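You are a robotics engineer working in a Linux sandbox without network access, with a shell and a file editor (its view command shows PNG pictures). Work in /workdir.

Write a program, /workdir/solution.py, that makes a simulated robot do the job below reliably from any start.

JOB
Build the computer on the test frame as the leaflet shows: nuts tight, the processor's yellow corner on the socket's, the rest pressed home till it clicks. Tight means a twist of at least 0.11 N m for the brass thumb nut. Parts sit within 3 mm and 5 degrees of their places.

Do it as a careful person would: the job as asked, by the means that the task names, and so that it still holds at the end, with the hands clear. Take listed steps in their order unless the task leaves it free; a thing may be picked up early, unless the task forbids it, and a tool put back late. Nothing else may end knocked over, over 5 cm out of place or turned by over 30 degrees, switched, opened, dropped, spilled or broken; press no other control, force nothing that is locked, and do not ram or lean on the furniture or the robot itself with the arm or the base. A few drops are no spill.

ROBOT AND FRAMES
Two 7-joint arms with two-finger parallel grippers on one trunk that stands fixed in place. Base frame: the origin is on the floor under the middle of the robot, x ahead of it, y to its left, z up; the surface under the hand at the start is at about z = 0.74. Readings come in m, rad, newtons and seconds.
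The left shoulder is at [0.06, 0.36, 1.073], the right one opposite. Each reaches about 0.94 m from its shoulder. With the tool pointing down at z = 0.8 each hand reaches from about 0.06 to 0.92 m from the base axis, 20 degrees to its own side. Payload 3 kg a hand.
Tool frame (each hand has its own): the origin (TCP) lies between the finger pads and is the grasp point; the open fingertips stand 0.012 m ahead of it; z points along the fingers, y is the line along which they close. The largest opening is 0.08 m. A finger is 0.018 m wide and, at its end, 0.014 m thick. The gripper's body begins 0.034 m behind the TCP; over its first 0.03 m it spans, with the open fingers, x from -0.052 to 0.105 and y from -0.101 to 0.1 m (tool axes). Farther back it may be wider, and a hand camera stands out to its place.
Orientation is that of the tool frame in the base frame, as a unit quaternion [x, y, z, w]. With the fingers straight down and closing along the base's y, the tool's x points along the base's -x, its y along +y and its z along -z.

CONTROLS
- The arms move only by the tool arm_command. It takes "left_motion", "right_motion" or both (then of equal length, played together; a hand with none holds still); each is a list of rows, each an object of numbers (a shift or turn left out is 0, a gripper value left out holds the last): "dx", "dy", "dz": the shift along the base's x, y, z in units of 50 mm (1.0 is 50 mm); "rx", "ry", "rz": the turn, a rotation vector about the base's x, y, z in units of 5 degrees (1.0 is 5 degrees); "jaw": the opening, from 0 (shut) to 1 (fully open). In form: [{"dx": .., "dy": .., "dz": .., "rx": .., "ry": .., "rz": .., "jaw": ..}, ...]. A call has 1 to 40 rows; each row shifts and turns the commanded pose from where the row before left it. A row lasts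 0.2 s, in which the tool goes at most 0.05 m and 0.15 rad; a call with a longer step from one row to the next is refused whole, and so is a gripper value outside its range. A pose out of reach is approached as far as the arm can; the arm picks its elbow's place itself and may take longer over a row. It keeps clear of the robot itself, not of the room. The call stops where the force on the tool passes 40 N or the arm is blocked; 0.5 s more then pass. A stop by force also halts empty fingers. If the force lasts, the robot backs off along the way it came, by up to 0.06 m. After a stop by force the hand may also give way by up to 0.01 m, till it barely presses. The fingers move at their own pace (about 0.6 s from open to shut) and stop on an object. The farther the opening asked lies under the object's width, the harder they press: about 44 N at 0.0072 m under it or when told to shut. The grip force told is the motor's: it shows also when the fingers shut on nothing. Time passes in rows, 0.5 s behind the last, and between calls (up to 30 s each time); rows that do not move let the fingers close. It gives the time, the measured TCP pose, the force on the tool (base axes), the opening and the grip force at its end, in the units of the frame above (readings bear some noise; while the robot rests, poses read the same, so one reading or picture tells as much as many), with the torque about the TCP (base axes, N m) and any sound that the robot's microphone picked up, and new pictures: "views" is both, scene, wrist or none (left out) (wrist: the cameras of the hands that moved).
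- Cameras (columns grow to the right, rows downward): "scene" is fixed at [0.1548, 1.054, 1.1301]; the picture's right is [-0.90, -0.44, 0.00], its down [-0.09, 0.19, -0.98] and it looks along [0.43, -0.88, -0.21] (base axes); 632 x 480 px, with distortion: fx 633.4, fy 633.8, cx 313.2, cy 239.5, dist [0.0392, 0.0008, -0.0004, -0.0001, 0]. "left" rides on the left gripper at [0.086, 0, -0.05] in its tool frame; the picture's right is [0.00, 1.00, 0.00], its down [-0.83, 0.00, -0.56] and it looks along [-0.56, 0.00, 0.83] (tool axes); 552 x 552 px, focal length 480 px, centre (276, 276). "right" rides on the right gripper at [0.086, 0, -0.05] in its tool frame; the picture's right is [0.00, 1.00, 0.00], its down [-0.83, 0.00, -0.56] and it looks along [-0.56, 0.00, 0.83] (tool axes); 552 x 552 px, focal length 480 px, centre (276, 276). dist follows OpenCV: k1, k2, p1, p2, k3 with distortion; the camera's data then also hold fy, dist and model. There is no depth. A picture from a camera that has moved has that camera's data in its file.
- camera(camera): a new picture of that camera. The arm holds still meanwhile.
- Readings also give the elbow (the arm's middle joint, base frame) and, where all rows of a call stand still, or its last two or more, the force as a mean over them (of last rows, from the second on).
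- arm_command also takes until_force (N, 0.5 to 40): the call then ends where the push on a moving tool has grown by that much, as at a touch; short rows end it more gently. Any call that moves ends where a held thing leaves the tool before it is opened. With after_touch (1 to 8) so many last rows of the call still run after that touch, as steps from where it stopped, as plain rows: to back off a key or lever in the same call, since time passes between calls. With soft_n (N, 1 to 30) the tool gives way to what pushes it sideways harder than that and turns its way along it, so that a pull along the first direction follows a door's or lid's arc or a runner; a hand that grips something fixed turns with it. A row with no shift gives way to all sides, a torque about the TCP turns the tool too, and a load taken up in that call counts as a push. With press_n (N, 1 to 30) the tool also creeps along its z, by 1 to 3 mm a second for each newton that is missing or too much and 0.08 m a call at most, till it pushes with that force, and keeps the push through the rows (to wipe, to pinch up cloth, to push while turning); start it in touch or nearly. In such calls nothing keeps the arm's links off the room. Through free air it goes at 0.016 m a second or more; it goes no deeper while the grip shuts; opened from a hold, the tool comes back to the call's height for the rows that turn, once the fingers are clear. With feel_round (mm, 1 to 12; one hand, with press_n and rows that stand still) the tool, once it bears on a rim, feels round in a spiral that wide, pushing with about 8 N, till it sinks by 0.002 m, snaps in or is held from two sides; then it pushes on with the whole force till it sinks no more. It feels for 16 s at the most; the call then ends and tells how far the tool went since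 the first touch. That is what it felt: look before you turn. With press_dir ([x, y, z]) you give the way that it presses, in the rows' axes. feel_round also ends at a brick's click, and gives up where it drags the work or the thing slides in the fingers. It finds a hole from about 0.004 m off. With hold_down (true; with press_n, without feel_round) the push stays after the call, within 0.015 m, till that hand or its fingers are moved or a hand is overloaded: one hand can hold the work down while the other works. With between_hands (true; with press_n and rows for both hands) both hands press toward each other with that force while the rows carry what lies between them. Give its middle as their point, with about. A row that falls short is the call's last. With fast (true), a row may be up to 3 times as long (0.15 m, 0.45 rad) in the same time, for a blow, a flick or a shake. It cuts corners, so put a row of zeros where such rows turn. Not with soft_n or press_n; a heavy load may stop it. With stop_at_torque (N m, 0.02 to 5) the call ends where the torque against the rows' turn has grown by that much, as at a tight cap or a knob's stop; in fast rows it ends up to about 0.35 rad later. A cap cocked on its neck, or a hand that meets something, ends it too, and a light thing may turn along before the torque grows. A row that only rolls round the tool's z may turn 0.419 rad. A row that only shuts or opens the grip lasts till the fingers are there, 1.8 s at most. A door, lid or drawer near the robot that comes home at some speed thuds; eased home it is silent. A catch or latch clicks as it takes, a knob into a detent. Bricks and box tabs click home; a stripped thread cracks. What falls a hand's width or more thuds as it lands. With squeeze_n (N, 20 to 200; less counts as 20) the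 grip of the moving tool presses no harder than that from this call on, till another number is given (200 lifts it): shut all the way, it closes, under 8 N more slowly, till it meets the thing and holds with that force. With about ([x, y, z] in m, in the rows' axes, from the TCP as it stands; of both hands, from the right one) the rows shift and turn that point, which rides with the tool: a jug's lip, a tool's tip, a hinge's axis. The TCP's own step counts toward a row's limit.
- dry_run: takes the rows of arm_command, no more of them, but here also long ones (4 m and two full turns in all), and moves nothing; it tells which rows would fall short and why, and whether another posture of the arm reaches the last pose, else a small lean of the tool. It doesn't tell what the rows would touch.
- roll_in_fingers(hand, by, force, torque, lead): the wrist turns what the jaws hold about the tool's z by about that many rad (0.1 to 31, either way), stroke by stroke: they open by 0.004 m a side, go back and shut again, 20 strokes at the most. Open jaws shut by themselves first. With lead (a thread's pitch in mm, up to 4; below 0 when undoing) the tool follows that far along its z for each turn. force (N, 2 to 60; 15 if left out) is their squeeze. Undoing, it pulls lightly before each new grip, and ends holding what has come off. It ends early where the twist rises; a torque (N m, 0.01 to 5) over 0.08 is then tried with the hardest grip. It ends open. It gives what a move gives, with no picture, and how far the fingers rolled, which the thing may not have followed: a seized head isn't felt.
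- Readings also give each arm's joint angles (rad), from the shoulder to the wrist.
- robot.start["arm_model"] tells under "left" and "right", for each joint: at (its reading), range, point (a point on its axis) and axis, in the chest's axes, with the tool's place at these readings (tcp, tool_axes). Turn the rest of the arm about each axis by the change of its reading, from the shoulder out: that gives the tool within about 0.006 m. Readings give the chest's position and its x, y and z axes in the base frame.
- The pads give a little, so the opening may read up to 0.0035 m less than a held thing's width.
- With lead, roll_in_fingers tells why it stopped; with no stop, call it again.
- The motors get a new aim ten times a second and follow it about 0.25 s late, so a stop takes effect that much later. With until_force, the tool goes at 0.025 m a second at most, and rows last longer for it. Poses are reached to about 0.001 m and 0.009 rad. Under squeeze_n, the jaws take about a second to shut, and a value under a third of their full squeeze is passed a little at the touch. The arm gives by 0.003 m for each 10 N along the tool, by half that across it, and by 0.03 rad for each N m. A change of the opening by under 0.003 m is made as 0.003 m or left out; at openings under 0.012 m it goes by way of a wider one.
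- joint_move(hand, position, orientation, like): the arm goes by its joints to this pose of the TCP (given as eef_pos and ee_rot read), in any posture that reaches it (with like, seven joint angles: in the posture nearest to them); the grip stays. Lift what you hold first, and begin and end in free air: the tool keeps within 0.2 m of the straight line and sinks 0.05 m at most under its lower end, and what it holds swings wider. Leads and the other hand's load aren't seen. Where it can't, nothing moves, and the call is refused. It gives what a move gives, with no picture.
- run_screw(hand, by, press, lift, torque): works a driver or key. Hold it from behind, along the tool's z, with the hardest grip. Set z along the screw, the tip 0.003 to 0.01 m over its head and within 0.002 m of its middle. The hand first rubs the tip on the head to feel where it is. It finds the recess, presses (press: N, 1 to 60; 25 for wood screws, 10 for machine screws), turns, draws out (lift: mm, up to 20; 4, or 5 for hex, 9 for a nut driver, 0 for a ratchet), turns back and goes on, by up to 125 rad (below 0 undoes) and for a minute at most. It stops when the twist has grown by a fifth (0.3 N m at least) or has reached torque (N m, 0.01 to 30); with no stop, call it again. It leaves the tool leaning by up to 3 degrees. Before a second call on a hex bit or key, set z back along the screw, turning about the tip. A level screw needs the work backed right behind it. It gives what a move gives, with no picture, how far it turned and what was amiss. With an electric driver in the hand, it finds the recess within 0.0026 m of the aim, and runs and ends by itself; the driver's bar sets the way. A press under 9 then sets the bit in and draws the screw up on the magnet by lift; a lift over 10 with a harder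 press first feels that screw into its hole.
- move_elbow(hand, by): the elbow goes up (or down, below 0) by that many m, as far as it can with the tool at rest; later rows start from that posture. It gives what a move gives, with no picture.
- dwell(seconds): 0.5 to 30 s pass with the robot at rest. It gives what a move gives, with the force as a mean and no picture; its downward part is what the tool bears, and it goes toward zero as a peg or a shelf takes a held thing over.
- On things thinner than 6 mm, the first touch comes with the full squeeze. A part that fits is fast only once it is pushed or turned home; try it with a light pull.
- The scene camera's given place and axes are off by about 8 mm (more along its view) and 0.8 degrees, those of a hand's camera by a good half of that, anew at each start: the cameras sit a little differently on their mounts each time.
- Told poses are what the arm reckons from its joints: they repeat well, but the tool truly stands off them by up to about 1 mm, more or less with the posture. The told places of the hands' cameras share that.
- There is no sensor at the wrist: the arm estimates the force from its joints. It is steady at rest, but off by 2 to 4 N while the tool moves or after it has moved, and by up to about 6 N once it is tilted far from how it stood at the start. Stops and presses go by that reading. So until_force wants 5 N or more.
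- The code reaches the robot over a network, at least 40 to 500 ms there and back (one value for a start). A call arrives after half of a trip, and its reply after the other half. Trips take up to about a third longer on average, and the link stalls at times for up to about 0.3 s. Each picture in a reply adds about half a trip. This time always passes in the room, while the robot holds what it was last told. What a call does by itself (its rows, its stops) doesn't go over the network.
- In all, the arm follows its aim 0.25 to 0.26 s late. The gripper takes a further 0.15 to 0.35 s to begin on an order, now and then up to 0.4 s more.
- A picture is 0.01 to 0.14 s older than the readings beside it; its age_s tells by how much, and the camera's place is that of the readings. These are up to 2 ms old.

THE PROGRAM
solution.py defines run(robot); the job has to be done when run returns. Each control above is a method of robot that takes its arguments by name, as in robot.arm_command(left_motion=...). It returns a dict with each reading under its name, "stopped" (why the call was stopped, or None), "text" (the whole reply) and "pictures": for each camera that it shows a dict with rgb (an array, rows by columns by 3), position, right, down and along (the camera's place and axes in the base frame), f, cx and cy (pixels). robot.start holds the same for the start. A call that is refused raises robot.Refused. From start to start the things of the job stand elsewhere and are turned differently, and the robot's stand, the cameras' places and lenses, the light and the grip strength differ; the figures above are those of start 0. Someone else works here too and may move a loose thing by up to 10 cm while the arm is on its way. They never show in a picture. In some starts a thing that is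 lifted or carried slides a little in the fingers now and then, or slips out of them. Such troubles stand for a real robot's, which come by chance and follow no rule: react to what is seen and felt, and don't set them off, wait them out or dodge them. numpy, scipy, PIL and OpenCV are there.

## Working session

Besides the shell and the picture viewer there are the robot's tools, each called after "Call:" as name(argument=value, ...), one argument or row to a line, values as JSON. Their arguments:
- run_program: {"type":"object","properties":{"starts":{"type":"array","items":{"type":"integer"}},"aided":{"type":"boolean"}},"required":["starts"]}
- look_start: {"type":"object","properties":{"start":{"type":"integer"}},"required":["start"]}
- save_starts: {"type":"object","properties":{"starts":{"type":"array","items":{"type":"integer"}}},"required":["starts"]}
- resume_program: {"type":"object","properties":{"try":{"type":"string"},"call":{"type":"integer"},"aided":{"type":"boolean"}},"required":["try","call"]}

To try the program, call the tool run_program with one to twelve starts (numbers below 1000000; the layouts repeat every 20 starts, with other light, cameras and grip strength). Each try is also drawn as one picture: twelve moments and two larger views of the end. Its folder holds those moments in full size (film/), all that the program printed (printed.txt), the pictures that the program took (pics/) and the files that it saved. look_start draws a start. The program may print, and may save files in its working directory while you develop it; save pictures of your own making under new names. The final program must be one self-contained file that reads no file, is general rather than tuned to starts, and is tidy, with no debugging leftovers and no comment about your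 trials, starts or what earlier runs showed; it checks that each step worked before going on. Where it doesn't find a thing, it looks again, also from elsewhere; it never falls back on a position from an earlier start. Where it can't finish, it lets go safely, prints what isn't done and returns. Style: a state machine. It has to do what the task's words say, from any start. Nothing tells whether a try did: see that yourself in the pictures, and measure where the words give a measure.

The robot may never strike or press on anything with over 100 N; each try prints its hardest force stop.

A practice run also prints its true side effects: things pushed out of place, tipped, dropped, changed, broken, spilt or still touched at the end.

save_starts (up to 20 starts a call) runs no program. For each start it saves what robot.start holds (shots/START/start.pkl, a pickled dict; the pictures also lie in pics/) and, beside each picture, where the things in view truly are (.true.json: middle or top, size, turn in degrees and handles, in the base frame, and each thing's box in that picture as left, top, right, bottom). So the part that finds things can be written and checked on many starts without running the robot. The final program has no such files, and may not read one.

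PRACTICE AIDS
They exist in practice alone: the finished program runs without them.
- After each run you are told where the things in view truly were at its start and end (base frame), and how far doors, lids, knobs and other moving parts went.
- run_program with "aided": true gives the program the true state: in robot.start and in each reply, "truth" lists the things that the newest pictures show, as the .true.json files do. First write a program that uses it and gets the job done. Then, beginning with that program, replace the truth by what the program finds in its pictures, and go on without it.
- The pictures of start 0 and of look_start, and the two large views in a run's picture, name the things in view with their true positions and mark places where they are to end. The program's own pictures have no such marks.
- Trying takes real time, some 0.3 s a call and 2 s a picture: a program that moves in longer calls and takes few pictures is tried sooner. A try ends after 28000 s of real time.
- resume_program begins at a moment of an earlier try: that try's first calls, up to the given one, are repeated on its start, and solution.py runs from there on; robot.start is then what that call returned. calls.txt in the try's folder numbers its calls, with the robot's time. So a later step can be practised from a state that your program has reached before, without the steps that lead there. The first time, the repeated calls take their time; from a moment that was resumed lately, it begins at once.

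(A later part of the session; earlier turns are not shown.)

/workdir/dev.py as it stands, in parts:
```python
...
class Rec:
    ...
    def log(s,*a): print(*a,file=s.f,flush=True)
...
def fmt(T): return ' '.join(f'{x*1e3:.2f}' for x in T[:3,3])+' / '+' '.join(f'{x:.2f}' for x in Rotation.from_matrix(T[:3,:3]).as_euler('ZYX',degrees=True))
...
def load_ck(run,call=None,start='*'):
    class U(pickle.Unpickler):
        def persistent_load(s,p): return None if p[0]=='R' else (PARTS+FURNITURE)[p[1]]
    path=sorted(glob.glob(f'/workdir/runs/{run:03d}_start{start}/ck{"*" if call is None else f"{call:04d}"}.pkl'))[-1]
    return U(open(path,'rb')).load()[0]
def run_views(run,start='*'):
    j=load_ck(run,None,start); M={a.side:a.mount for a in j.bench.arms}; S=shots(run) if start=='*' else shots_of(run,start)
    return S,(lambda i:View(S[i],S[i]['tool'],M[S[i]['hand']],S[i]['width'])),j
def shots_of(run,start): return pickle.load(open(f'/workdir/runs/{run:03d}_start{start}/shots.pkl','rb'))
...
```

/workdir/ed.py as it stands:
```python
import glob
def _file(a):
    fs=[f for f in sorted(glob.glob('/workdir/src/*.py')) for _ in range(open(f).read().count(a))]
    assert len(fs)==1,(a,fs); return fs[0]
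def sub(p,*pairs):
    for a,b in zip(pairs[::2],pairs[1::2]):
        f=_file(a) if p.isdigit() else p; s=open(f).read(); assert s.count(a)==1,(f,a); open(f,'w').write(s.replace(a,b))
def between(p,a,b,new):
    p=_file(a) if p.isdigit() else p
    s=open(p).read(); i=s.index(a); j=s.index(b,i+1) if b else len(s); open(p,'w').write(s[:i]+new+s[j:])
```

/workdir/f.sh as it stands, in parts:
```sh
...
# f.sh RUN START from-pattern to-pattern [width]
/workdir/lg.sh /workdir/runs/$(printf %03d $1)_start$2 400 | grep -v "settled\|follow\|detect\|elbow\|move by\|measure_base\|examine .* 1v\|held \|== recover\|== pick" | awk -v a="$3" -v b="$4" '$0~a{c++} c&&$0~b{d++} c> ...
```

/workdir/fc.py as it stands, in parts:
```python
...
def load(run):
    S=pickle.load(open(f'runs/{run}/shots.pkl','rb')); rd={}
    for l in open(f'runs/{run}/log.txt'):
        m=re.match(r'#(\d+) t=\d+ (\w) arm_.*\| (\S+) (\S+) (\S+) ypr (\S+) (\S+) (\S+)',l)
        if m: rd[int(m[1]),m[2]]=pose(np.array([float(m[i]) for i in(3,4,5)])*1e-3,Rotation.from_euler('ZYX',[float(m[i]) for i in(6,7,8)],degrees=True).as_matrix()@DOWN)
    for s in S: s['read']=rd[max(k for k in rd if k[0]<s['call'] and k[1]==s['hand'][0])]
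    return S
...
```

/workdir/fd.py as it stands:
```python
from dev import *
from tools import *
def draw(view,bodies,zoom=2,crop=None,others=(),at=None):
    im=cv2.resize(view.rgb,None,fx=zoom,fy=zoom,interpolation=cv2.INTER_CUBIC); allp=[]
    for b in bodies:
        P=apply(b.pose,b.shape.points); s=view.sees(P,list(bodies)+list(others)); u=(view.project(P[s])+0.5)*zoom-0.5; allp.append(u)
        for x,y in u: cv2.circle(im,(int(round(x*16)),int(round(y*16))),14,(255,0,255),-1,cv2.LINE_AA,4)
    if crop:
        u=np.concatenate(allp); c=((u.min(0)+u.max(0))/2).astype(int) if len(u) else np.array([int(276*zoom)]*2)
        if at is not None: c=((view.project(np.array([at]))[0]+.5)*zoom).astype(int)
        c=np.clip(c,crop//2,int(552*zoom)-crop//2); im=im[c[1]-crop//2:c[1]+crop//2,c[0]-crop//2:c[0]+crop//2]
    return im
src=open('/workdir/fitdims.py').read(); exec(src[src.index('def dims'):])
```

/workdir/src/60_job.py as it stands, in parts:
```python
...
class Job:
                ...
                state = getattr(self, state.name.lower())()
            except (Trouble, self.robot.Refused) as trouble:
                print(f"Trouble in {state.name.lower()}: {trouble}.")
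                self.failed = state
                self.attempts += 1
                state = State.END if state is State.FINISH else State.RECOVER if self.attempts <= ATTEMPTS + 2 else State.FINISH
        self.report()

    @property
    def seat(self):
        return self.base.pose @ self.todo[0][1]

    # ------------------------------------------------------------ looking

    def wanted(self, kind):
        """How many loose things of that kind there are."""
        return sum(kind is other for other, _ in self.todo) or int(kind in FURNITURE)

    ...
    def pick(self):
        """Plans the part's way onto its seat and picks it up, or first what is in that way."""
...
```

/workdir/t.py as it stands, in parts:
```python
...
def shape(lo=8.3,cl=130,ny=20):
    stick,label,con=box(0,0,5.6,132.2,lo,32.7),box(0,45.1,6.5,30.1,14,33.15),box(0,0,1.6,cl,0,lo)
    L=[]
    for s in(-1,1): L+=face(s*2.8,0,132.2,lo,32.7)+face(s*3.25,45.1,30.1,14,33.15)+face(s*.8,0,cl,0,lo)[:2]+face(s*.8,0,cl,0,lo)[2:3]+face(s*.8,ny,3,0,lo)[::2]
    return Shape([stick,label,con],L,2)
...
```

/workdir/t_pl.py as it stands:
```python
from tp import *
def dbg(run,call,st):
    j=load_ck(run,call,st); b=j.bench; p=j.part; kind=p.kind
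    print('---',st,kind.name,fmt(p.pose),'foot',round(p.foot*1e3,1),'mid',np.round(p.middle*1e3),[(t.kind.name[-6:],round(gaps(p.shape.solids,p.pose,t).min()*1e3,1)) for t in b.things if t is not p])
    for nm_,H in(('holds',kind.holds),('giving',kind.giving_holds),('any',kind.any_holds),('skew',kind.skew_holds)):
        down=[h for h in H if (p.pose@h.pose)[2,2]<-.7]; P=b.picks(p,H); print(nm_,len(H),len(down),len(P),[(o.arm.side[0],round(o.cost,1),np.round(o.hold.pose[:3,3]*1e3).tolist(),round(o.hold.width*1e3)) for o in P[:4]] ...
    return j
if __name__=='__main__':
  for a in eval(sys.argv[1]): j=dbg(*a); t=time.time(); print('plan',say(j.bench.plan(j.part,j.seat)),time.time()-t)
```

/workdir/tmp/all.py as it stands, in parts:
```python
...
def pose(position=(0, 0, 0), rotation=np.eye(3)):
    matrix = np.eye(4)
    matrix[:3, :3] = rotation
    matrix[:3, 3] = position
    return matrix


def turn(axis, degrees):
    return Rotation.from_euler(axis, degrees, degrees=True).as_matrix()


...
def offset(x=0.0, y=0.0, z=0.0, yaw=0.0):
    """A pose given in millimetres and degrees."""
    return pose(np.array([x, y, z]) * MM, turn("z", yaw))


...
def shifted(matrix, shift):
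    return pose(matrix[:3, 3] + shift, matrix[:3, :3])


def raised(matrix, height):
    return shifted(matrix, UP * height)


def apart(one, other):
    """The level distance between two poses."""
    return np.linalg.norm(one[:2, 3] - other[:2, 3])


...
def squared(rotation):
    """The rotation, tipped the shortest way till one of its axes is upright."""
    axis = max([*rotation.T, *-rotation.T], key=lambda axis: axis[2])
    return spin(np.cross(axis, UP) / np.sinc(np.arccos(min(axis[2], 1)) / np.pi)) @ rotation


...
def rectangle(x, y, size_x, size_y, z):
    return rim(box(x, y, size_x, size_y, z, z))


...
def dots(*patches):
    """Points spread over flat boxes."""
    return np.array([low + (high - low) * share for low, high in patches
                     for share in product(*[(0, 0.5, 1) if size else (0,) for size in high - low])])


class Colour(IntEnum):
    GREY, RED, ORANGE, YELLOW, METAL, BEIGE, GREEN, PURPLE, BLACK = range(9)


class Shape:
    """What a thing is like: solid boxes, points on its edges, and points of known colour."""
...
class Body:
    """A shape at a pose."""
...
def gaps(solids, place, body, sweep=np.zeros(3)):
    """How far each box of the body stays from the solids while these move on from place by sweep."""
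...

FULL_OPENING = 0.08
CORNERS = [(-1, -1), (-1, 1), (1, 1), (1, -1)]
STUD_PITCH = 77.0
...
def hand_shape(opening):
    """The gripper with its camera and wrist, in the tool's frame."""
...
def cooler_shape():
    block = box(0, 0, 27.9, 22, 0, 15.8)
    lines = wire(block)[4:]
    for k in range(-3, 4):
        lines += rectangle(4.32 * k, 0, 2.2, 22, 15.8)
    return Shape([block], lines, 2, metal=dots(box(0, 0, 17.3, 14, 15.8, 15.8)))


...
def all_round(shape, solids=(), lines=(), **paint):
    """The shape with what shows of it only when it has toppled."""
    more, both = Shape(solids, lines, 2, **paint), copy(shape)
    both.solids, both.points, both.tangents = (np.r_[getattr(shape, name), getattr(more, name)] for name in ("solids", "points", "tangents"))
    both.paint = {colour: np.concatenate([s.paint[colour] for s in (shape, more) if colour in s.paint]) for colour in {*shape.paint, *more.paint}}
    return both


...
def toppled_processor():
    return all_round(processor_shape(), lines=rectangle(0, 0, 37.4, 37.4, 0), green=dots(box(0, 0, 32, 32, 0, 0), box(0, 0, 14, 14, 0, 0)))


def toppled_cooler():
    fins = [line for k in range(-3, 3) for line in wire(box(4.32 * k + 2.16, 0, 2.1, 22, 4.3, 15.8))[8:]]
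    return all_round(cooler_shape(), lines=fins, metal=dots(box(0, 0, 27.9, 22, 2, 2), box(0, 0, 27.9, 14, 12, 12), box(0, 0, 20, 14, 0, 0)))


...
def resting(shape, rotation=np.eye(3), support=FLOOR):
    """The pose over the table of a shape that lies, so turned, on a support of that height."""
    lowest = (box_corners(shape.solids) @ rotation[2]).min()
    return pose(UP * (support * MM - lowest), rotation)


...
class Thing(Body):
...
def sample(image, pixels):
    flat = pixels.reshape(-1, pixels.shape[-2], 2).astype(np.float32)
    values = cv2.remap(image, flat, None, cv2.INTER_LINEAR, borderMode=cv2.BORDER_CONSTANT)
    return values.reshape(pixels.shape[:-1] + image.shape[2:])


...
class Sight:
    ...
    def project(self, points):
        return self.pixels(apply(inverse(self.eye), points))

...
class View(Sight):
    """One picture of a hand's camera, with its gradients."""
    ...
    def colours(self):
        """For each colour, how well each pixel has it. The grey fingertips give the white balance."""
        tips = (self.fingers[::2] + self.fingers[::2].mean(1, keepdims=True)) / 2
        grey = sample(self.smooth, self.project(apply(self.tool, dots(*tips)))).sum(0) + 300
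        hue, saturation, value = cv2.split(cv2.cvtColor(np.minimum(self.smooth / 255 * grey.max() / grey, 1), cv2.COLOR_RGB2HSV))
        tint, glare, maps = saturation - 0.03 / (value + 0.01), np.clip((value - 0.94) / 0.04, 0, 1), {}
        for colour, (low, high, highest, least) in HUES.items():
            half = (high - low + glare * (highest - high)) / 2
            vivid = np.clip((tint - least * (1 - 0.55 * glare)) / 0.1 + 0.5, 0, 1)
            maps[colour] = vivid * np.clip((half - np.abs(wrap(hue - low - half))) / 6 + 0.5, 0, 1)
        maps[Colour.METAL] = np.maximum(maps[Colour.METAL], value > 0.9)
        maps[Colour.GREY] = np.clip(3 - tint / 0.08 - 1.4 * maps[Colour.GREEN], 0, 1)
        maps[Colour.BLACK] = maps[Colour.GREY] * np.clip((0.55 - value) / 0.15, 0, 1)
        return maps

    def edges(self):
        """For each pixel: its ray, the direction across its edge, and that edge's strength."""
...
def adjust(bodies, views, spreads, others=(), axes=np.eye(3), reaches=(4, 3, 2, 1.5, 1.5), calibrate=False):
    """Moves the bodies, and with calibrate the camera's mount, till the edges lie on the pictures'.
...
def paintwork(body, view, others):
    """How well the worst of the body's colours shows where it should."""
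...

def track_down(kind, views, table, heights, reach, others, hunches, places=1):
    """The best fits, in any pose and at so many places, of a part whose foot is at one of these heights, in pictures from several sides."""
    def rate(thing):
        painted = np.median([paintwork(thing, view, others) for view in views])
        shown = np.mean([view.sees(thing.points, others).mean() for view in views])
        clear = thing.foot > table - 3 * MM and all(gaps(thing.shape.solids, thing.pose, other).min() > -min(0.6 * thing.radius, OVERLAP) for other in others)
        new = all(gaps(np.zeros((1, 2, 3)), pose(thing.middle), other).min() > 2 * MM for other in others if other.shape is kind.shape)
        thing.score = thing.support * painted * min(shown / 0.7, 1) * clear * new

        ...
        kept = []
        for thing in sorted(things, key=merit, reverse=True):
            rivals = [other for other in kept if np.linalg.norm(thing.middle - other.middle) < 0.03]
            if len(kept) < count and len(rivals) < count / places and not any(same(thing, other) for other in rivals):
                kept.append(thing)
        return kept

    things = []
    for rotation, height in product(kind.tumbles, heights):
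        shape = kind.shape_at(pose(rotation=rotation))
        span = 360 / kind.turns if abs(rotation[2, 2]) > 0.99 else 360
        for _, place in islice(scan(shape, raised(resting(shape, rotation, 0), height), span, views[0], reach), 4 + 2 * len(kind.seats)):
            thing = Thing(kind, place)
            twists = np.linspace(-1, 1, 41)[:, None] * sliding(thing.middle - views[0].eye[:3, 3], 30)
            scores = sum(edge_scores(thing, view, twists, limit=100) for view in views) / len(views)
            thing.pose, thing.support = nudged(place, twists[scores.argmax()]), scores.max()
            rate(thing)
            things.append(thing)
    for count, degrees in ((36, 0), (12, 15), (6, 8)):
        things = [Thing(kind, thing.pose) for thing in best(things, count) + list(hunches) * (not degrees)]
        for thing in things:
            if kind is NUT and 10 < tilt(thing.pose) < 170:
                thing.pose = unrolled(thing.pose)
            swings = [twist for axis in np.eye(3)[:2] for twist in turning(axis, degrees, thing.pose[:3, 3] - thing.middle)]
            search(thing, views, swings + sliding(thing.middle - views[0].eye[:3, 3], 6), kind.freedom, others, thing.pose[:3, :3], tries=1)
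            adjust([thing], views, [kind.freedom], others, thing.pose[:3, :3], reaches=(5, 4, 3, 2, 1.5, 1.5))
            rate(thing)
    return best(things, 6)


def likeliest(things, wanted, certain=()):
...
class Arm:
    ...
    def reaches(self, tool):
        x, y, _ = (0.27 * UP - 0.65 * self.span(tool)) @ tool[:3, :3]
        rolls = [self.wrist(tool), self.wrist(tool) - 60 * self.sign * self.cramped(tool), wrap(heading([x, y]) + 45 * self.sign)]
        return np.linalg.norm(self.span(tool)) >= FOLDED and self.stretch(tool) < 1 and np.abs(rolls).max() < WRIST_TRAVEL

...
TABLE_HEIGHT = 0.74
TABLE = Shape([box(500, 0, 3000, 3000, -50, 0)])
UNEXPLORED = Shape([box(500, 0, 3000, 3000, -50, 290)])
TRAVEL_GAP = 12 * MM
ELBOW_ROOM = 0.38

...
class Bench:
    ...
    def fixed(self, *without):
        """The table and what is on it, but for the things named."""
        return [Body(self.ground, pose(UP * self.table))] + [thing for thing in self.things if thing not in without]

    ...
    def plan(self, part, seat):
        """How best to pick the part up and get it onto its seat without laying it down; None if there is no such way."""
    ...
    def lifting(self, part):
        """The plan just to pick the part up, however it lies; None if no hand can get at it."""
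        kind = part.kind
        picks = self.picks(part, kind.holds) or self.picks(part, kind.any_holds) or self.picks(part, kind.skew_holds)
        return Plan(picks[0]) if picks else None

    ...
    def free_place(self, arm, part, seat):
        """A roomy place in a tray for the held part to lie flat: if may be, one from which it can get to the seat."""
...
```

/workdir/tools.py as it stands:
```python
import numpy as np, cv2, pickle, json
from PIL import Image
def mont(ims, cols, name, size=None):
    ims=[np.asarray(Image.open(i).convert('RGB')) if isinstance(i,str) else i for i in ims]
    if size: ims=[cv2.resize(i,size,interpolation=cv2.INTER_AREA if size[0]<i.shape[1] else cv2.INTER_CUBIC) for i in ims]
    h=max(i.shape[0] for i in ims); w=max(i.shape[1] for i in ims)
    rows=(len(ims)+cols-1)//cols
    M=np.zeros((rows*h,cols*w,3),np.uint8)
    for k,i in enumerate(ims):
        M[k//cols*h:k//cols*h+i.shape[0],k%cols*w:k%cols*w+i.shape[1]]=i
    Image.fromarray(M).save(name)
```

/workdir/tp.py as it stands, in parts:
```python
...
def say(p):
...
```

View /workdir/tmp/a.png

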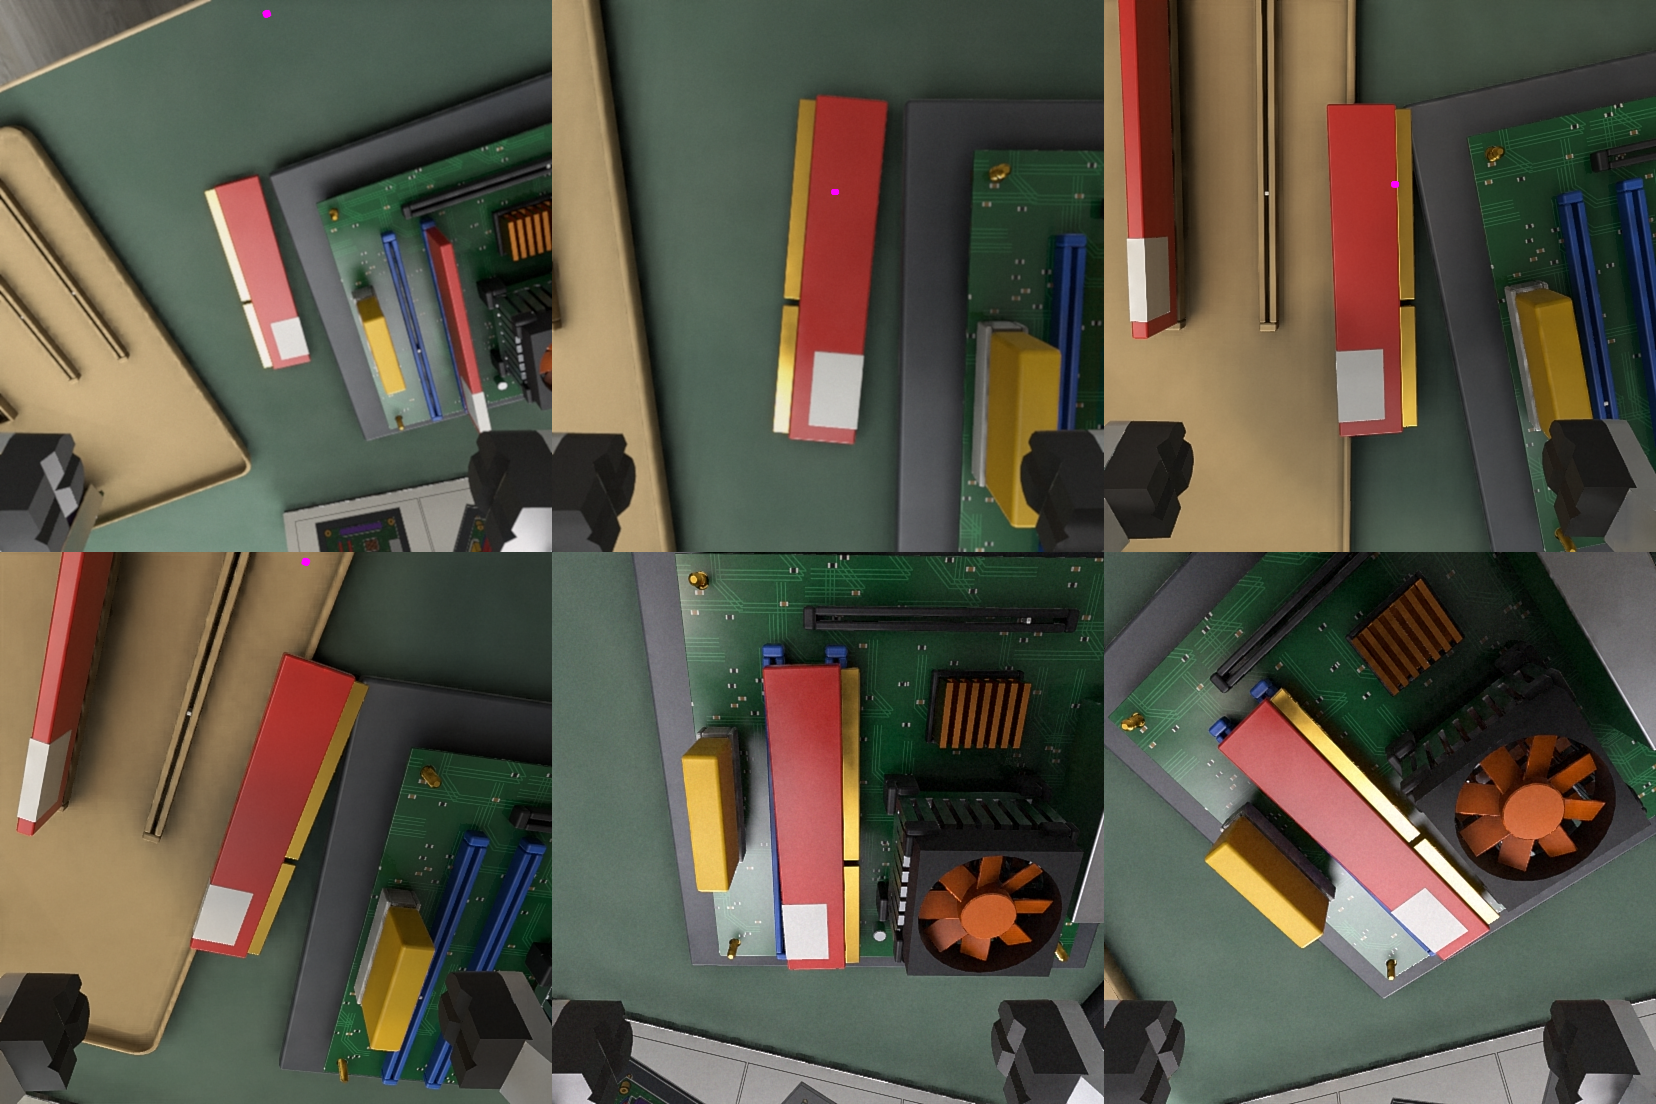

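```bash
cd /workdir && cat > t2.py <<'E'
from t_pl import *
for a in[(41,576,203),(41,919,202),(41,781,211)]:
    j=load_ck(*a); b=j.bench; p=j.part
    pl=b.plan(p,j.seat) or b.lifting(p); arm=pl.pick.arm; arm.hold=pl.pick.hold
    print(a,say(pl),[(t.kind.name,fmt(t.pose)) for t in b.things if t.kind in TRAYS])
    bodies,held=b.fixed(p),p.pose[:3,:3]; n=[0,0,0,0]
    for tray, yaw, askew in product(b.all(BOARD_TRAY) + b.all(PARTS_TRAY), (0, 90, -90), (False, True)):
        rest = resting(p.shape, turn("z", yaw) @ (held if askew else squared(held)))
        for x, y in product(np.arange(-90, 91, 30), np.arange(-110, 111, 27.5)):
            place = shifted(rest, (tray.pose @ offset(x, y))[:3, 3])
            room = [gaps(p.shape.solids, raised(place, 2 * MM), body, UP * 0.1) for body in bodies]
            n[0]+=1
            if np.concatenate(room).min()>0:
                n[1]+=1; tool=place@arm.hold.pose
                if arm.reaches(tool):
                    n[2]+=1; g=min(gaps(hand_shape(arm.hold.width+.004).solids,tool,body).min() for body in bodies); n[3]+=g>0
    print(n,g if n[2] else '',b.free_place(arm,p,j.seat).cost)
E
OMP_NUM_THREADS=1 python3 t2.py; sed -n '905,912p' runs/041_start203/log.txt | cut -c1-220
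```

```text
(41, 576, 203) r c3.4 rise -20z lean 14 [('component tray', '476.07 -340.77 740.00 / -91.16 0.00 0.00'), ('mainboard tray', '497.64 226.43 740.00 / -95.17 0.00 0.00')]
[756, 97, 52, np.int64(0)] -0.0060055122810907385 inf
(41, 919, 202) r c3.1 rise 0z lean 1 [('mainboard tray', '585.69 333.65 740.00 / -93.44 0.00 0.00'), ('component tray', '591.44 -276.66 740.00 / -97.07 0.00 0.00')]
[756, 24, 10, np.int64(0)] -0.005356852644467745 inf
(41, 781, 211) r c1.6 rise 0z lean 21 | give take l c0.3 rise -90y lean 0 [('mainboard tray', '488.75 297.98 740.00 / -95.00 0.00 0.00'), ('component tray', '476.99 -311.72 740.00 / -84.58 0.00 0.00')]
[756, 46, 46, np.int64(30)] 0.008726679388678417 5.117755556954398
#584 shot 178 right pick:memory module
    grip 0.02 -0.00 0.20 / -0.22 0.04 0.08 370
#585 t=1496 r arm_ motion=6 | 469.1 -207.0 783.1 ypr 1.5 -0.1 13.6 F [-1.1, 0.7, -0.5] T [0.02, -0.17, 0.02] w 25.5/33
    plan memory module 3.43 right hold -9.46 0.00 23.03 / 90.00 0.00 -70.00 open 35.0 yaw 1 | none | none
== set_aside:memory module try 1 real 5758 call 585
!! TROUBLE set_aside there is no place to lay the memory module down
== recover:memory module try 2 real 5760 call 585
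    plan memory module 3.43 right hold -9.46 0.00 23.03 / 90.00 0.00 -70.00 open 35.0 yaw 1 | none | none
```

```bash
cd /workdir && sed -n '243,392p' runs/041_start209/log.txt | grep "track\|examine\|shot\|TROUBLE\|detect" | sed -E 's/ d [-0-9. /]+s$//' | cut -c1-230 | head -60; cat > t1.py <<'E'
from fd import *
S,V,j=run_views(41,209)
idx=[i for i,s in enumerate(S) if s['tag'].endswith('cooler')][6:18]; print(idx,[S[i]['call'] for i in idx])
mont([draw(V(i),[Body(PROCESSOR.shape,pose([0,0,-5]))],2,400,at=[.5,-.194,.752]) for i in idx],4,'tmp/a.png')
E
OMP_NUM_THREADS=1 python3 t1.py
```

```text
!! TROUBLE insert TEST DROP
#158 shot 49 right find:chipset cooler
    detect chipset cooler [] 1.4s
#160 shot 50 right find:chipset cooler
#162 shot 51 right find:chipset cooler
#164 shot 52 right find:chipset cooler
    track 3 [[ 496. -193.  757.] t102 0.45] [[ 497. -196.  759.] t60 0.37] [[ 492. -187.  809.] t120 0.30] [[ 345. -183.  762.] t115 0.30] [[ 414. -163.  845.] t92 0.28] [[ 490. -180.  805.] t91 0.27] 249s []
#166 shot 53 right find:chipset cooler
#169 shot 54 right find:chipset cooler
#171 shot 55 right find:chipset cooler
    track 6 [[ 497. -193.  757.] t102 0.44] [[ 494. -195.  754.] t92 0.37] [[ 500. -193.  766.] t121 0.34] [[ 495. -195.  762.] t155 0.31] [[ 495. -189.  760.] t149 0.31] [[ 498. -193.  764.] t91 0.30] 125s []
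#174 shot 56 left pick:chipset cooler
#176 shot 57 left pick:chipset cooler
#179 shot 58 right pick:chipset cooler
    examine chipset cooler 1v 0.15 @ 494.58 -196.73 761.30 / -65.12 77.95 -171.88
!! TROUBLE pick the chipset cooler is not where it was
#182 shot 59 right find:chipset cooler
#184 shot 60 right find:chipset cooler
#186 shot 61 right find:chipset cooler
#188 shot 62 right find:chipset cooler
    track 3 [[ 500. -192.  756.] t91 0.38] [[ 492. -196.  814.] t120 0.41] [[ 500. -194.  751.] t179 0.47] [[ 444. -332.  766.] t120 0.33] [[ 440. -338.  757.] t88 0.27] [[ 442. -318.  806.] t95 0.26] 130s []
#190 shot 63 right find:chipset cooler
#193 shot 64 right find:chipset cooler
#196 shot 65 right find:chipset cooler
    track 6 [[ 502. -193.  755.] t138 0.43] [[ 500. -196.  756.] t91 0.41] [[ 502. -193.  758.] t154 0.41] [[ 497. -195.  761.] t152 0.37] [[ 500. -194.  750.] t179 0.38] [[ 499. -192.  759.] t91 0.30] 71s []
#199 shot 66 left pick:chipset cooler
#202 shot 67 left pick:chipset cooler
#205 shot 68 right pick:chipset cooler
    examine chipset cooler 1v 0.14 @ 507.73 -191.89 759.55 / 16.79 41.51 -179.95
!! TROUBLE pick the chipset cooler is not where it was
#208 shot 69 right find:chipset cooler
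#210 shot 70 right find:chipset cooler
#212 shot 71 right find:chipset cooler
#214 shot 72 right find:chipset cooler
    track 3 [[ 505. -192.  758.] t65 0.45] [[ 502. -193.  755.] t138 0.47] [[ 440. -334.  761.] t103 0.33] [[ 450. -330.  768.] t120 0.29] [[ 403. -185.  844.] t91 0.25] [[ 568. -278.  789.] t68 0.00] 217s []
#216 shot 73 right find:chipset cooler
#219 shot 74 right find:chipset cooler
#222 shot 75 right find:chipset cooler
    track 6 [[ 498. -197.  760.] t88 0.50] [[ 494. -195.  751.] t90 0.38] [[ 502. -193.  755.] t138 0.45] [[ 500. -193.  766.] t119 0.43] [[ 497. -194.  758.] t163 0.42] [[ 500. -194.  750.] t179 0.36] 109s []
#225 shot 76 left pick:chipset cooler
#228 shot 77 left pick:chipset cooler
#231 shot 78 right pick:chipset cooler
    examine chipset cooler 1v 0.14 @ 501.32 -189.71 755.44 / 13.14 69.02 85.17
!! TROUBLE pick the chipset cooler is not where it was
#234 shot 79 right find:chipset cooler
#236 shot 80 right find:chipset cooler
#238 shot 81 right find:chipset cooler
#240 shot 82 right find:chipset cooler
    track 3 [[ 503. -193.  763.] t65 0.43] [[ 502. -193.  754.] t138 0.49] [[ 569. -279.  789.] t68 0.43] [[ 443. -234.  769.] t179 0.31] [[ 440. -334.  764.] t98 0.29] [[ 445. -318.  807.] t94 0.24] 195s []
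#242 shot 83 right find:chipset cooler
#245 shot 84 right find:chipset cooler
#247 shot 85 right find:chipset cooler
    track 6 [[ 502. -193.  755.] t138 0.47] [[ 500. -193.  766.] t119 0.43] [[ 494. -195.  754.] t91 0.45] [[ 497. -195.  760.] t161 0.41] [[ 500. -194.  749.] t179 0.37] [[ 507. -192.  747.] t80 0.00] 71s []
#250 shot 86 right pick:chipset cooler
#253 shot 87 right pick:chipset cooler
#259 shot 88 left pick:chipset cooler
    examine chipset cooler 1v 0.23 @ 503.82 -191.15 756.21 / 15.20 42.26 177.57
#261 shot 89 left pick:chipset cooler
    examine chipset cooler 2v 0.14/0.11 @ 505.54 -192.02 760.46 / 15.76 42.26 177.58
    examine chipset cooler 2v 0.19/0.19 @ 500.89 -193.74 760.20 / 15.58 42.29 177.60
[49, 50, 51, 52, 53, 54, 55, 56, 57, 58, 59, 60] [158, 160, 162, 164, 166, 169, 171, 174, 176, 179, 182, 184]
```

View /workdir/tmp/a.png

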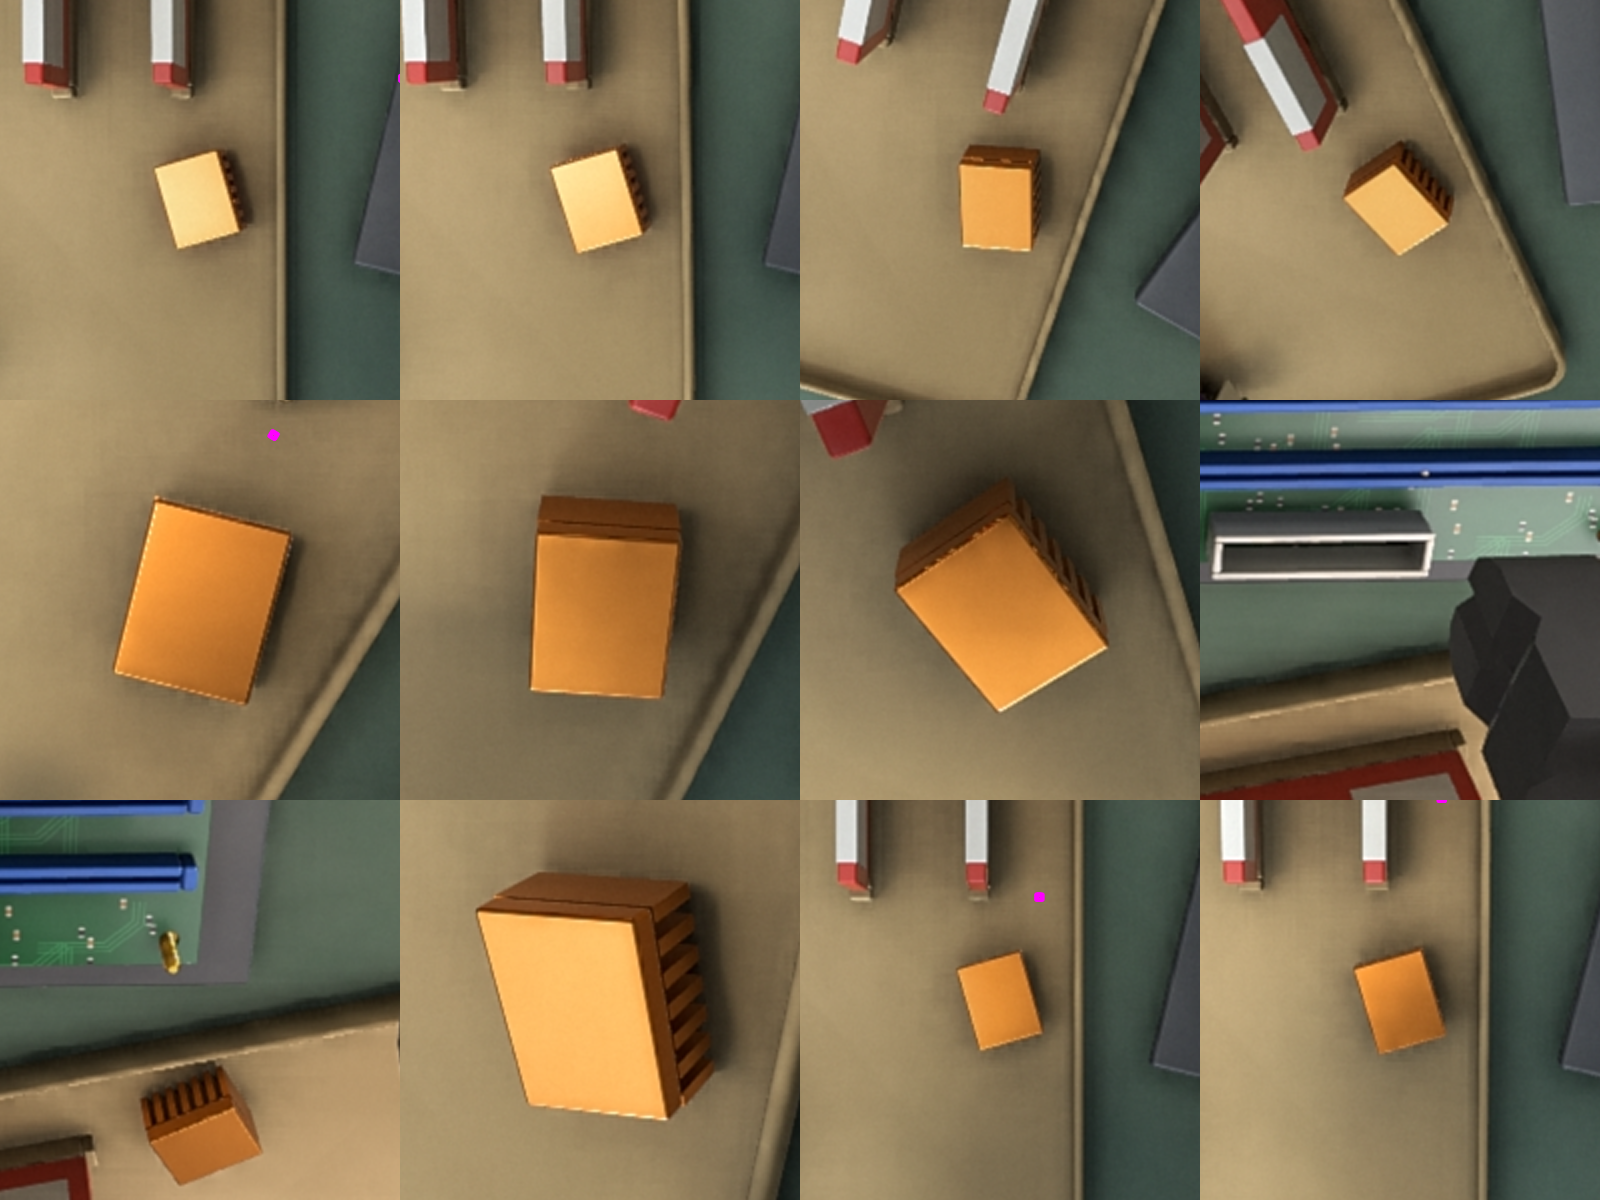

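```bash
cd /workdir && cat > mkhunt2.py <<'E'
from fd import *
def scene(run,st,call,name,centre,tl,foot):
    S=shots_of(run,st); M={a.side:a.mount for a in load_ck(run,None,st).bench.arms}; last=[]
    for l in open(f'runs/{run:03d}_start{st}/log.txt'):
        if m:=re.match(r'== find:(.*) try .* call (\d+)',l): ck=int(m[2])
        if m:=re.match(r'#(\d+) shot (\d+)',l): last.append(S[int(m[2])])
        if m:=re.match(r'    track (\d) ',l):
            if m[1]=='3': far=last[-3:]; continue
            if last[-1]['call']!=call: continue
            near=last[-3:]; j=load_ck(run,ck,st)
            things=[(x.kind.name,x.pose,x.shape.solids) for x in j.bench.things if not (x.kind.name==name and (np.linalg.norm(x.middle-centre)<.1 or name!='memory module'))]
            return dict(start=st,name=name,truth=dict(centre=centre,tilt=tl,foot_top_z=[foot,0]),far=far,near=near,mount=M[near[0]['hand']],things=things)
D=pickle.load(open('drops.pkl','rb'))[:69]
D+=[scene(41,209,171,'chipset cooler',[.5,-.194,.752],180,.749),scene(41,209,196,'chipset cooler',[.5,-.194,.752],180,.744),scene(41,209,222,'chipset cooler',[.5,-.194,.752],180,.744),
    scene(41,202,136,'processor',[.552,-.132,.752],26,.744),scene(41,202,171,'processor',[.549,.015,.775],-1,.77),scene(41,202,228,'processor',[.549,.015,.775],-1,.77),
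    scene(41,203,134,'processor',[.501,-.049,.773],5,.769),scene(41,211,577,'memory module',[.462,-.108,.744],90,.741),scene(41,202,813,'memory module',[.619,.012,.777],90,.773),
    scene(41,211,781,'graphics card',[.487,-.232,.76],89,.75)]
print(len(D),[d is None for d in D[69:]]); pickle.dump(D,open('drops.pkl','wb'))
E
OMP_NUM_THREADS=1 python3 mkhunt2.py; ls -la drops.pkl; cat > t3.py <<'E'
from fd import *
D=pickle.load(open('drops.pkl','rb')); d=D[69]; near=[View(s,s['tool'],d['mount'],s['width']) for s in d['near']]; far=[View(s,s['tool'],d['mount'],s['width']) for s in d['far']]
best=None
for yaw in range(0,180,6):
    t=Thing(COOLER,pose([.5,-.194,.7598],turn('z',yaw)@turn('x',180))); adjust([t],near+far,[FREE],reaches=(8,6,5,4,3,2,1.5,1.5))
    if best is None or t.evidence>best.evidence: best=t
print(fmt(best.pose),best.support,[round(paintwork(best,v,[]),2) for v in near+far])
mont([draw(v,[best],3,500) for v in near+far],3,'tmp/a.png')
E
OMP_NUM_THREADS=1 python3 t3.py
```

```text
79 [False, False, False, False, False, False, False, False, False, False]
-rw-r--r-- 1 agent agent 435077173 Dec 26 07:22 drops.pkl
500.12 -194.22 758.07 / 15.79 0.99 177.84 0.42866079898346704 [1.0, 1.0, 1.0, 1.0, 1.0, 1.0]
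```

View /workdir/tmp/a.png

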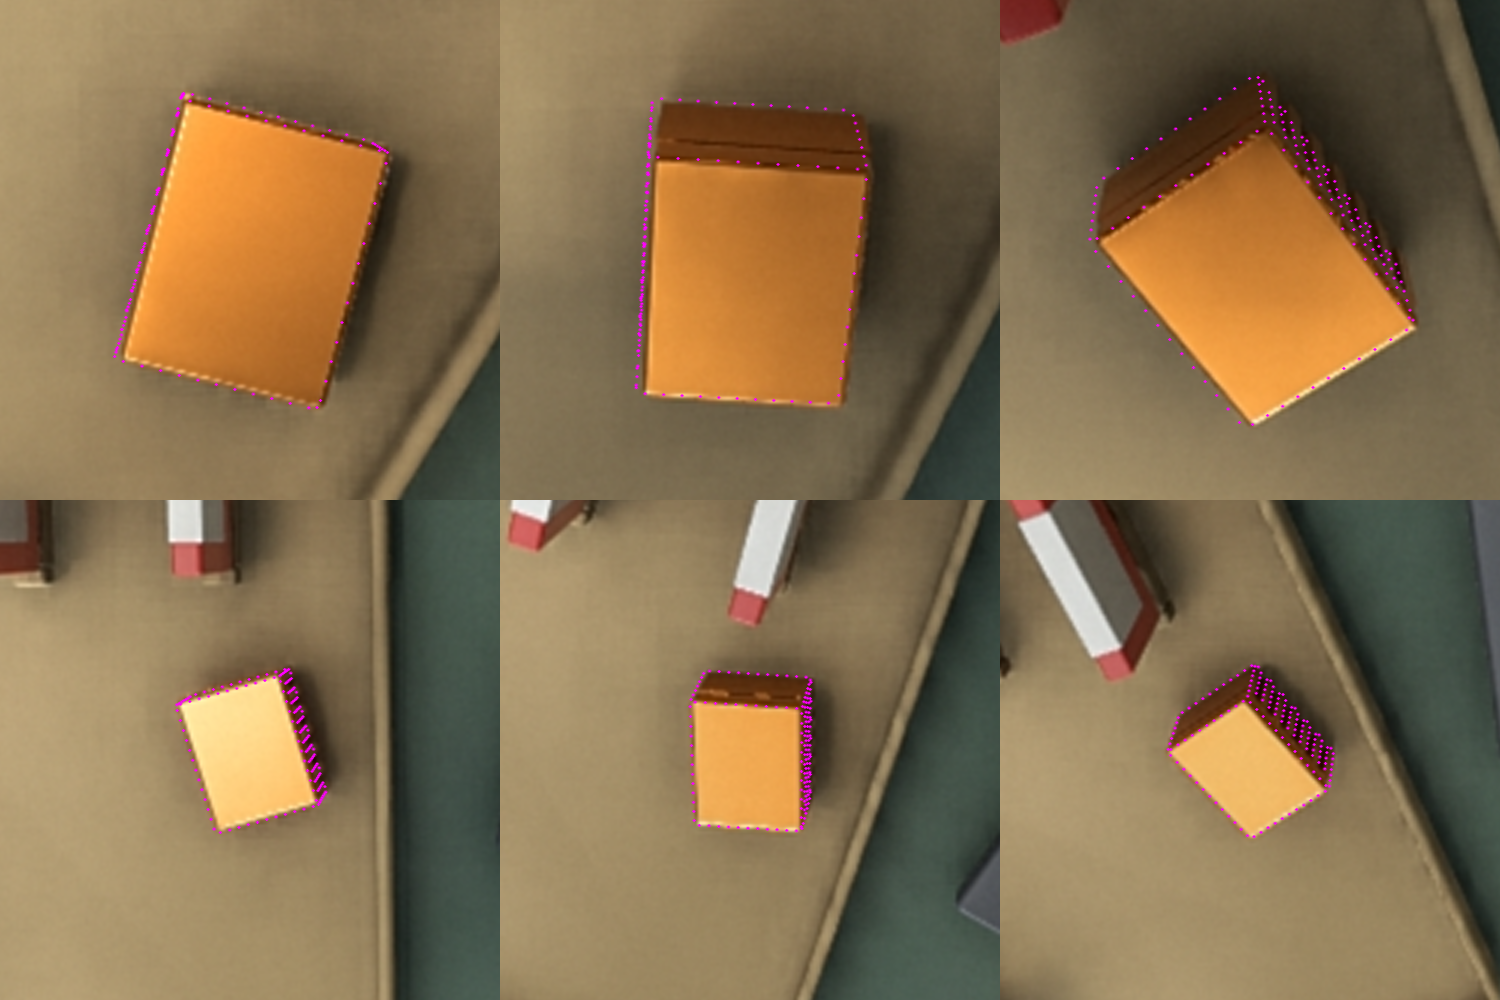

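```bash
cd /workdir && rm -rf src_041 && cp -r src src_041 && cat > e1.py <<'E'
from ed import *
# colours: plain green
sub('20','GREY, RED, ORANGE, YELLOW, METAL, BEIGE, GREEN, PURPLE, BLACK = range(9)','GREY, RED, ORANGE, YELLOW, METAL, BEIGE, GREEN, PURPLE, BLACK, PLAIN_GREEN = range(10)',
 '''lines=rectangle(0, 0, 37.4, 37.4, 0), green=dots(box(0, 0, 32, 32, 0, 0), box(0, 0, 14, 14, 0, 0)))''',
 '''lines=rectangle(0, 0, 37.4, 37.4, 0), green=dots(box(0, 0, 32, 32, 0, 0)),
                     plain_green=dots(box(0, 0, 22, 22, 0, 0), box(0, 0, 11, 11, 0, 0)))''',
 '''    return all_round(cooler_shape(), lines=fins, metal=dots(''','''    return all_round(cooler_shape(), lines=fins + 3 * rectangle(0, 0, 27.5, 21.5, 0.1),
                     metal=dots(''',
 '''        maps[Colour.BLACK] = maps[Colour.GREY] * np.clip((0.55 - value) / 0.15, 0, 1)
''','''        maps[Colour.BLACK] = maps[Colour.GREY] * np.clip((0.55 - value) / 0.15, 0, 1)
        texture = cv2.dilate(np.sqrt(self.tensor[..., 0] + self.tensor[..., 2]), np.ones((15, 15), np.uint8))
        maps[Colour.PLAIN_GREEN] = maps[Colour.GREEN] * np.clip(2.5 - texture / 0.035, 0, 1)
''')
# tumbles
between('25','''    @property
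    def tumbles(self):''','''    @property
    def freedom''','''    def tumbles(self, step):
        """All the ways in which it may come to lie, about so many degrees apart."""
        leans = range(0, 31 if self is BOARD else 181, step)
        counts = {lean: 1 if self is NUT else max(round(90 / step * np.sin(np.radians(lean))) * 4, 1) for lean in leans}
        return [turn("y", lean) @ turn("z", 360 * k / count) for lean, count in counts.items() for k in range(max(count // self.turns, 1))]

''')
sub('35','''def track_down(kind, views, table, heights, reach, others, hunches, places=1):''','''def steady(thing, bodies):
    """Whether a thing could stay as it is: flat on something, or leaning on two things."""
    touches = sum((gaps(thing.shape.solids, thing.pose, body) < 3 * MM).sum() for body in bodies)
    return touches >= 2 - (np.abs(thing.pose[2, :3]).max() > 0.98)


def track_down(kind, views, table, heights, reach, others, hunches, places=1, step=30):''',
 'product(kind.tumbles, heights)','product(kind.tumbles(step), heights)',
 '''            adjust([thing], views, [kind.freedom], others, thing.pose[:3, :3], reaches=(5, 4, 3, 2, 1.5, 1.5))
            rate(thing)
''','''            adjust([thing], views, [kind.freedom], others, thing.pose[:3, :3], reaches=(5, 4, 3, 2, 1.5, 1.5))
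            rate(thing)
            if degrees and not steady(thing, [Body(TABLE, pose(UP * table)), *others]):
                thing.score *= 0.75
''')
sub('50','''TABLE = Shape([box(500, 0, 3000, 3000, -50, 0)])
UNEXPLORED = Shape([box(500, 0, 3000, 3000, -50, 290)])
''','','''FULL_OPENING = 0.08
''','''TABLE = Shape([box(500, 0, 3000, 3000, -50, 0)])
UNEXPLORED = Shape([box(500, 0, 3000, 3000, -50, 290)])
FULL_OPENING = 0.08
''')
E
python3 e1.py; cat > t4.py <<'E'
from fd import *
D=pickle.load(open('drops.pkl','rb'))
for i in (12,22,73,74,75):
    d=D[i]; c=np.array(d['truth']['centre']) if i<75 else np.array([.443,-.089,.77]); out=[]
    for s in d['near']+d['far']:
        v=View(s,s['tool'],d['mount'],s['width']); P=c+dots(box(0,0,18,18,0,0),box(0,0,9,9,0,0))*MM
        tex=cv2.dilate(np.sqrt(v.tensor[...,0]+v.tensor[...,2]),np.ones((15,15),np.uint8)); x=sample(tex,v.project(P))
        out.append(f'{np.percentile(x,25):.3f}/{np.percentile(x,75):.3f}:{sample(v.colours[Colour.PLAIN_GREEN],v.project(P)).mean():.2f}')
    print(i,*out)
E
OMP_NUM_THREADS=1 python3 t4.py
```

```text
12 0.041/0.046:0.97 0.039/0.044:1.00 0.038/0.044:1.00 0.022/0.027:1.00 0.035/0.038:1.00 0.021/0.023:0.99
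22 0.021/0.024:0.83 0.098/0.288:0.00 0.055/0.372:0.06 0.026/0.033:0.83 0.027/0.518:0.56 0.025/0.036:0.88
73 0.127/0.556:0.06 0.107/0.310:0.13 0.043/0.066:0.47 0.269/0.394:0.07 0.304/0.467:0.06 0.056/0.159:0.35
74 0.128/0.556:0.06 0.094/0.316:0.12 0.052/0.081:0.48 0.161/0.534:0.05 0.194/0.444:0.02 0.025/0.109:0.46
75 0.118/0.539:0.08 0.079/0.227:0.21 0.031/0.128:0.12 0.089/0.364:0.11 0.087/0.238:0.19 0.075/0.161:0.08
```

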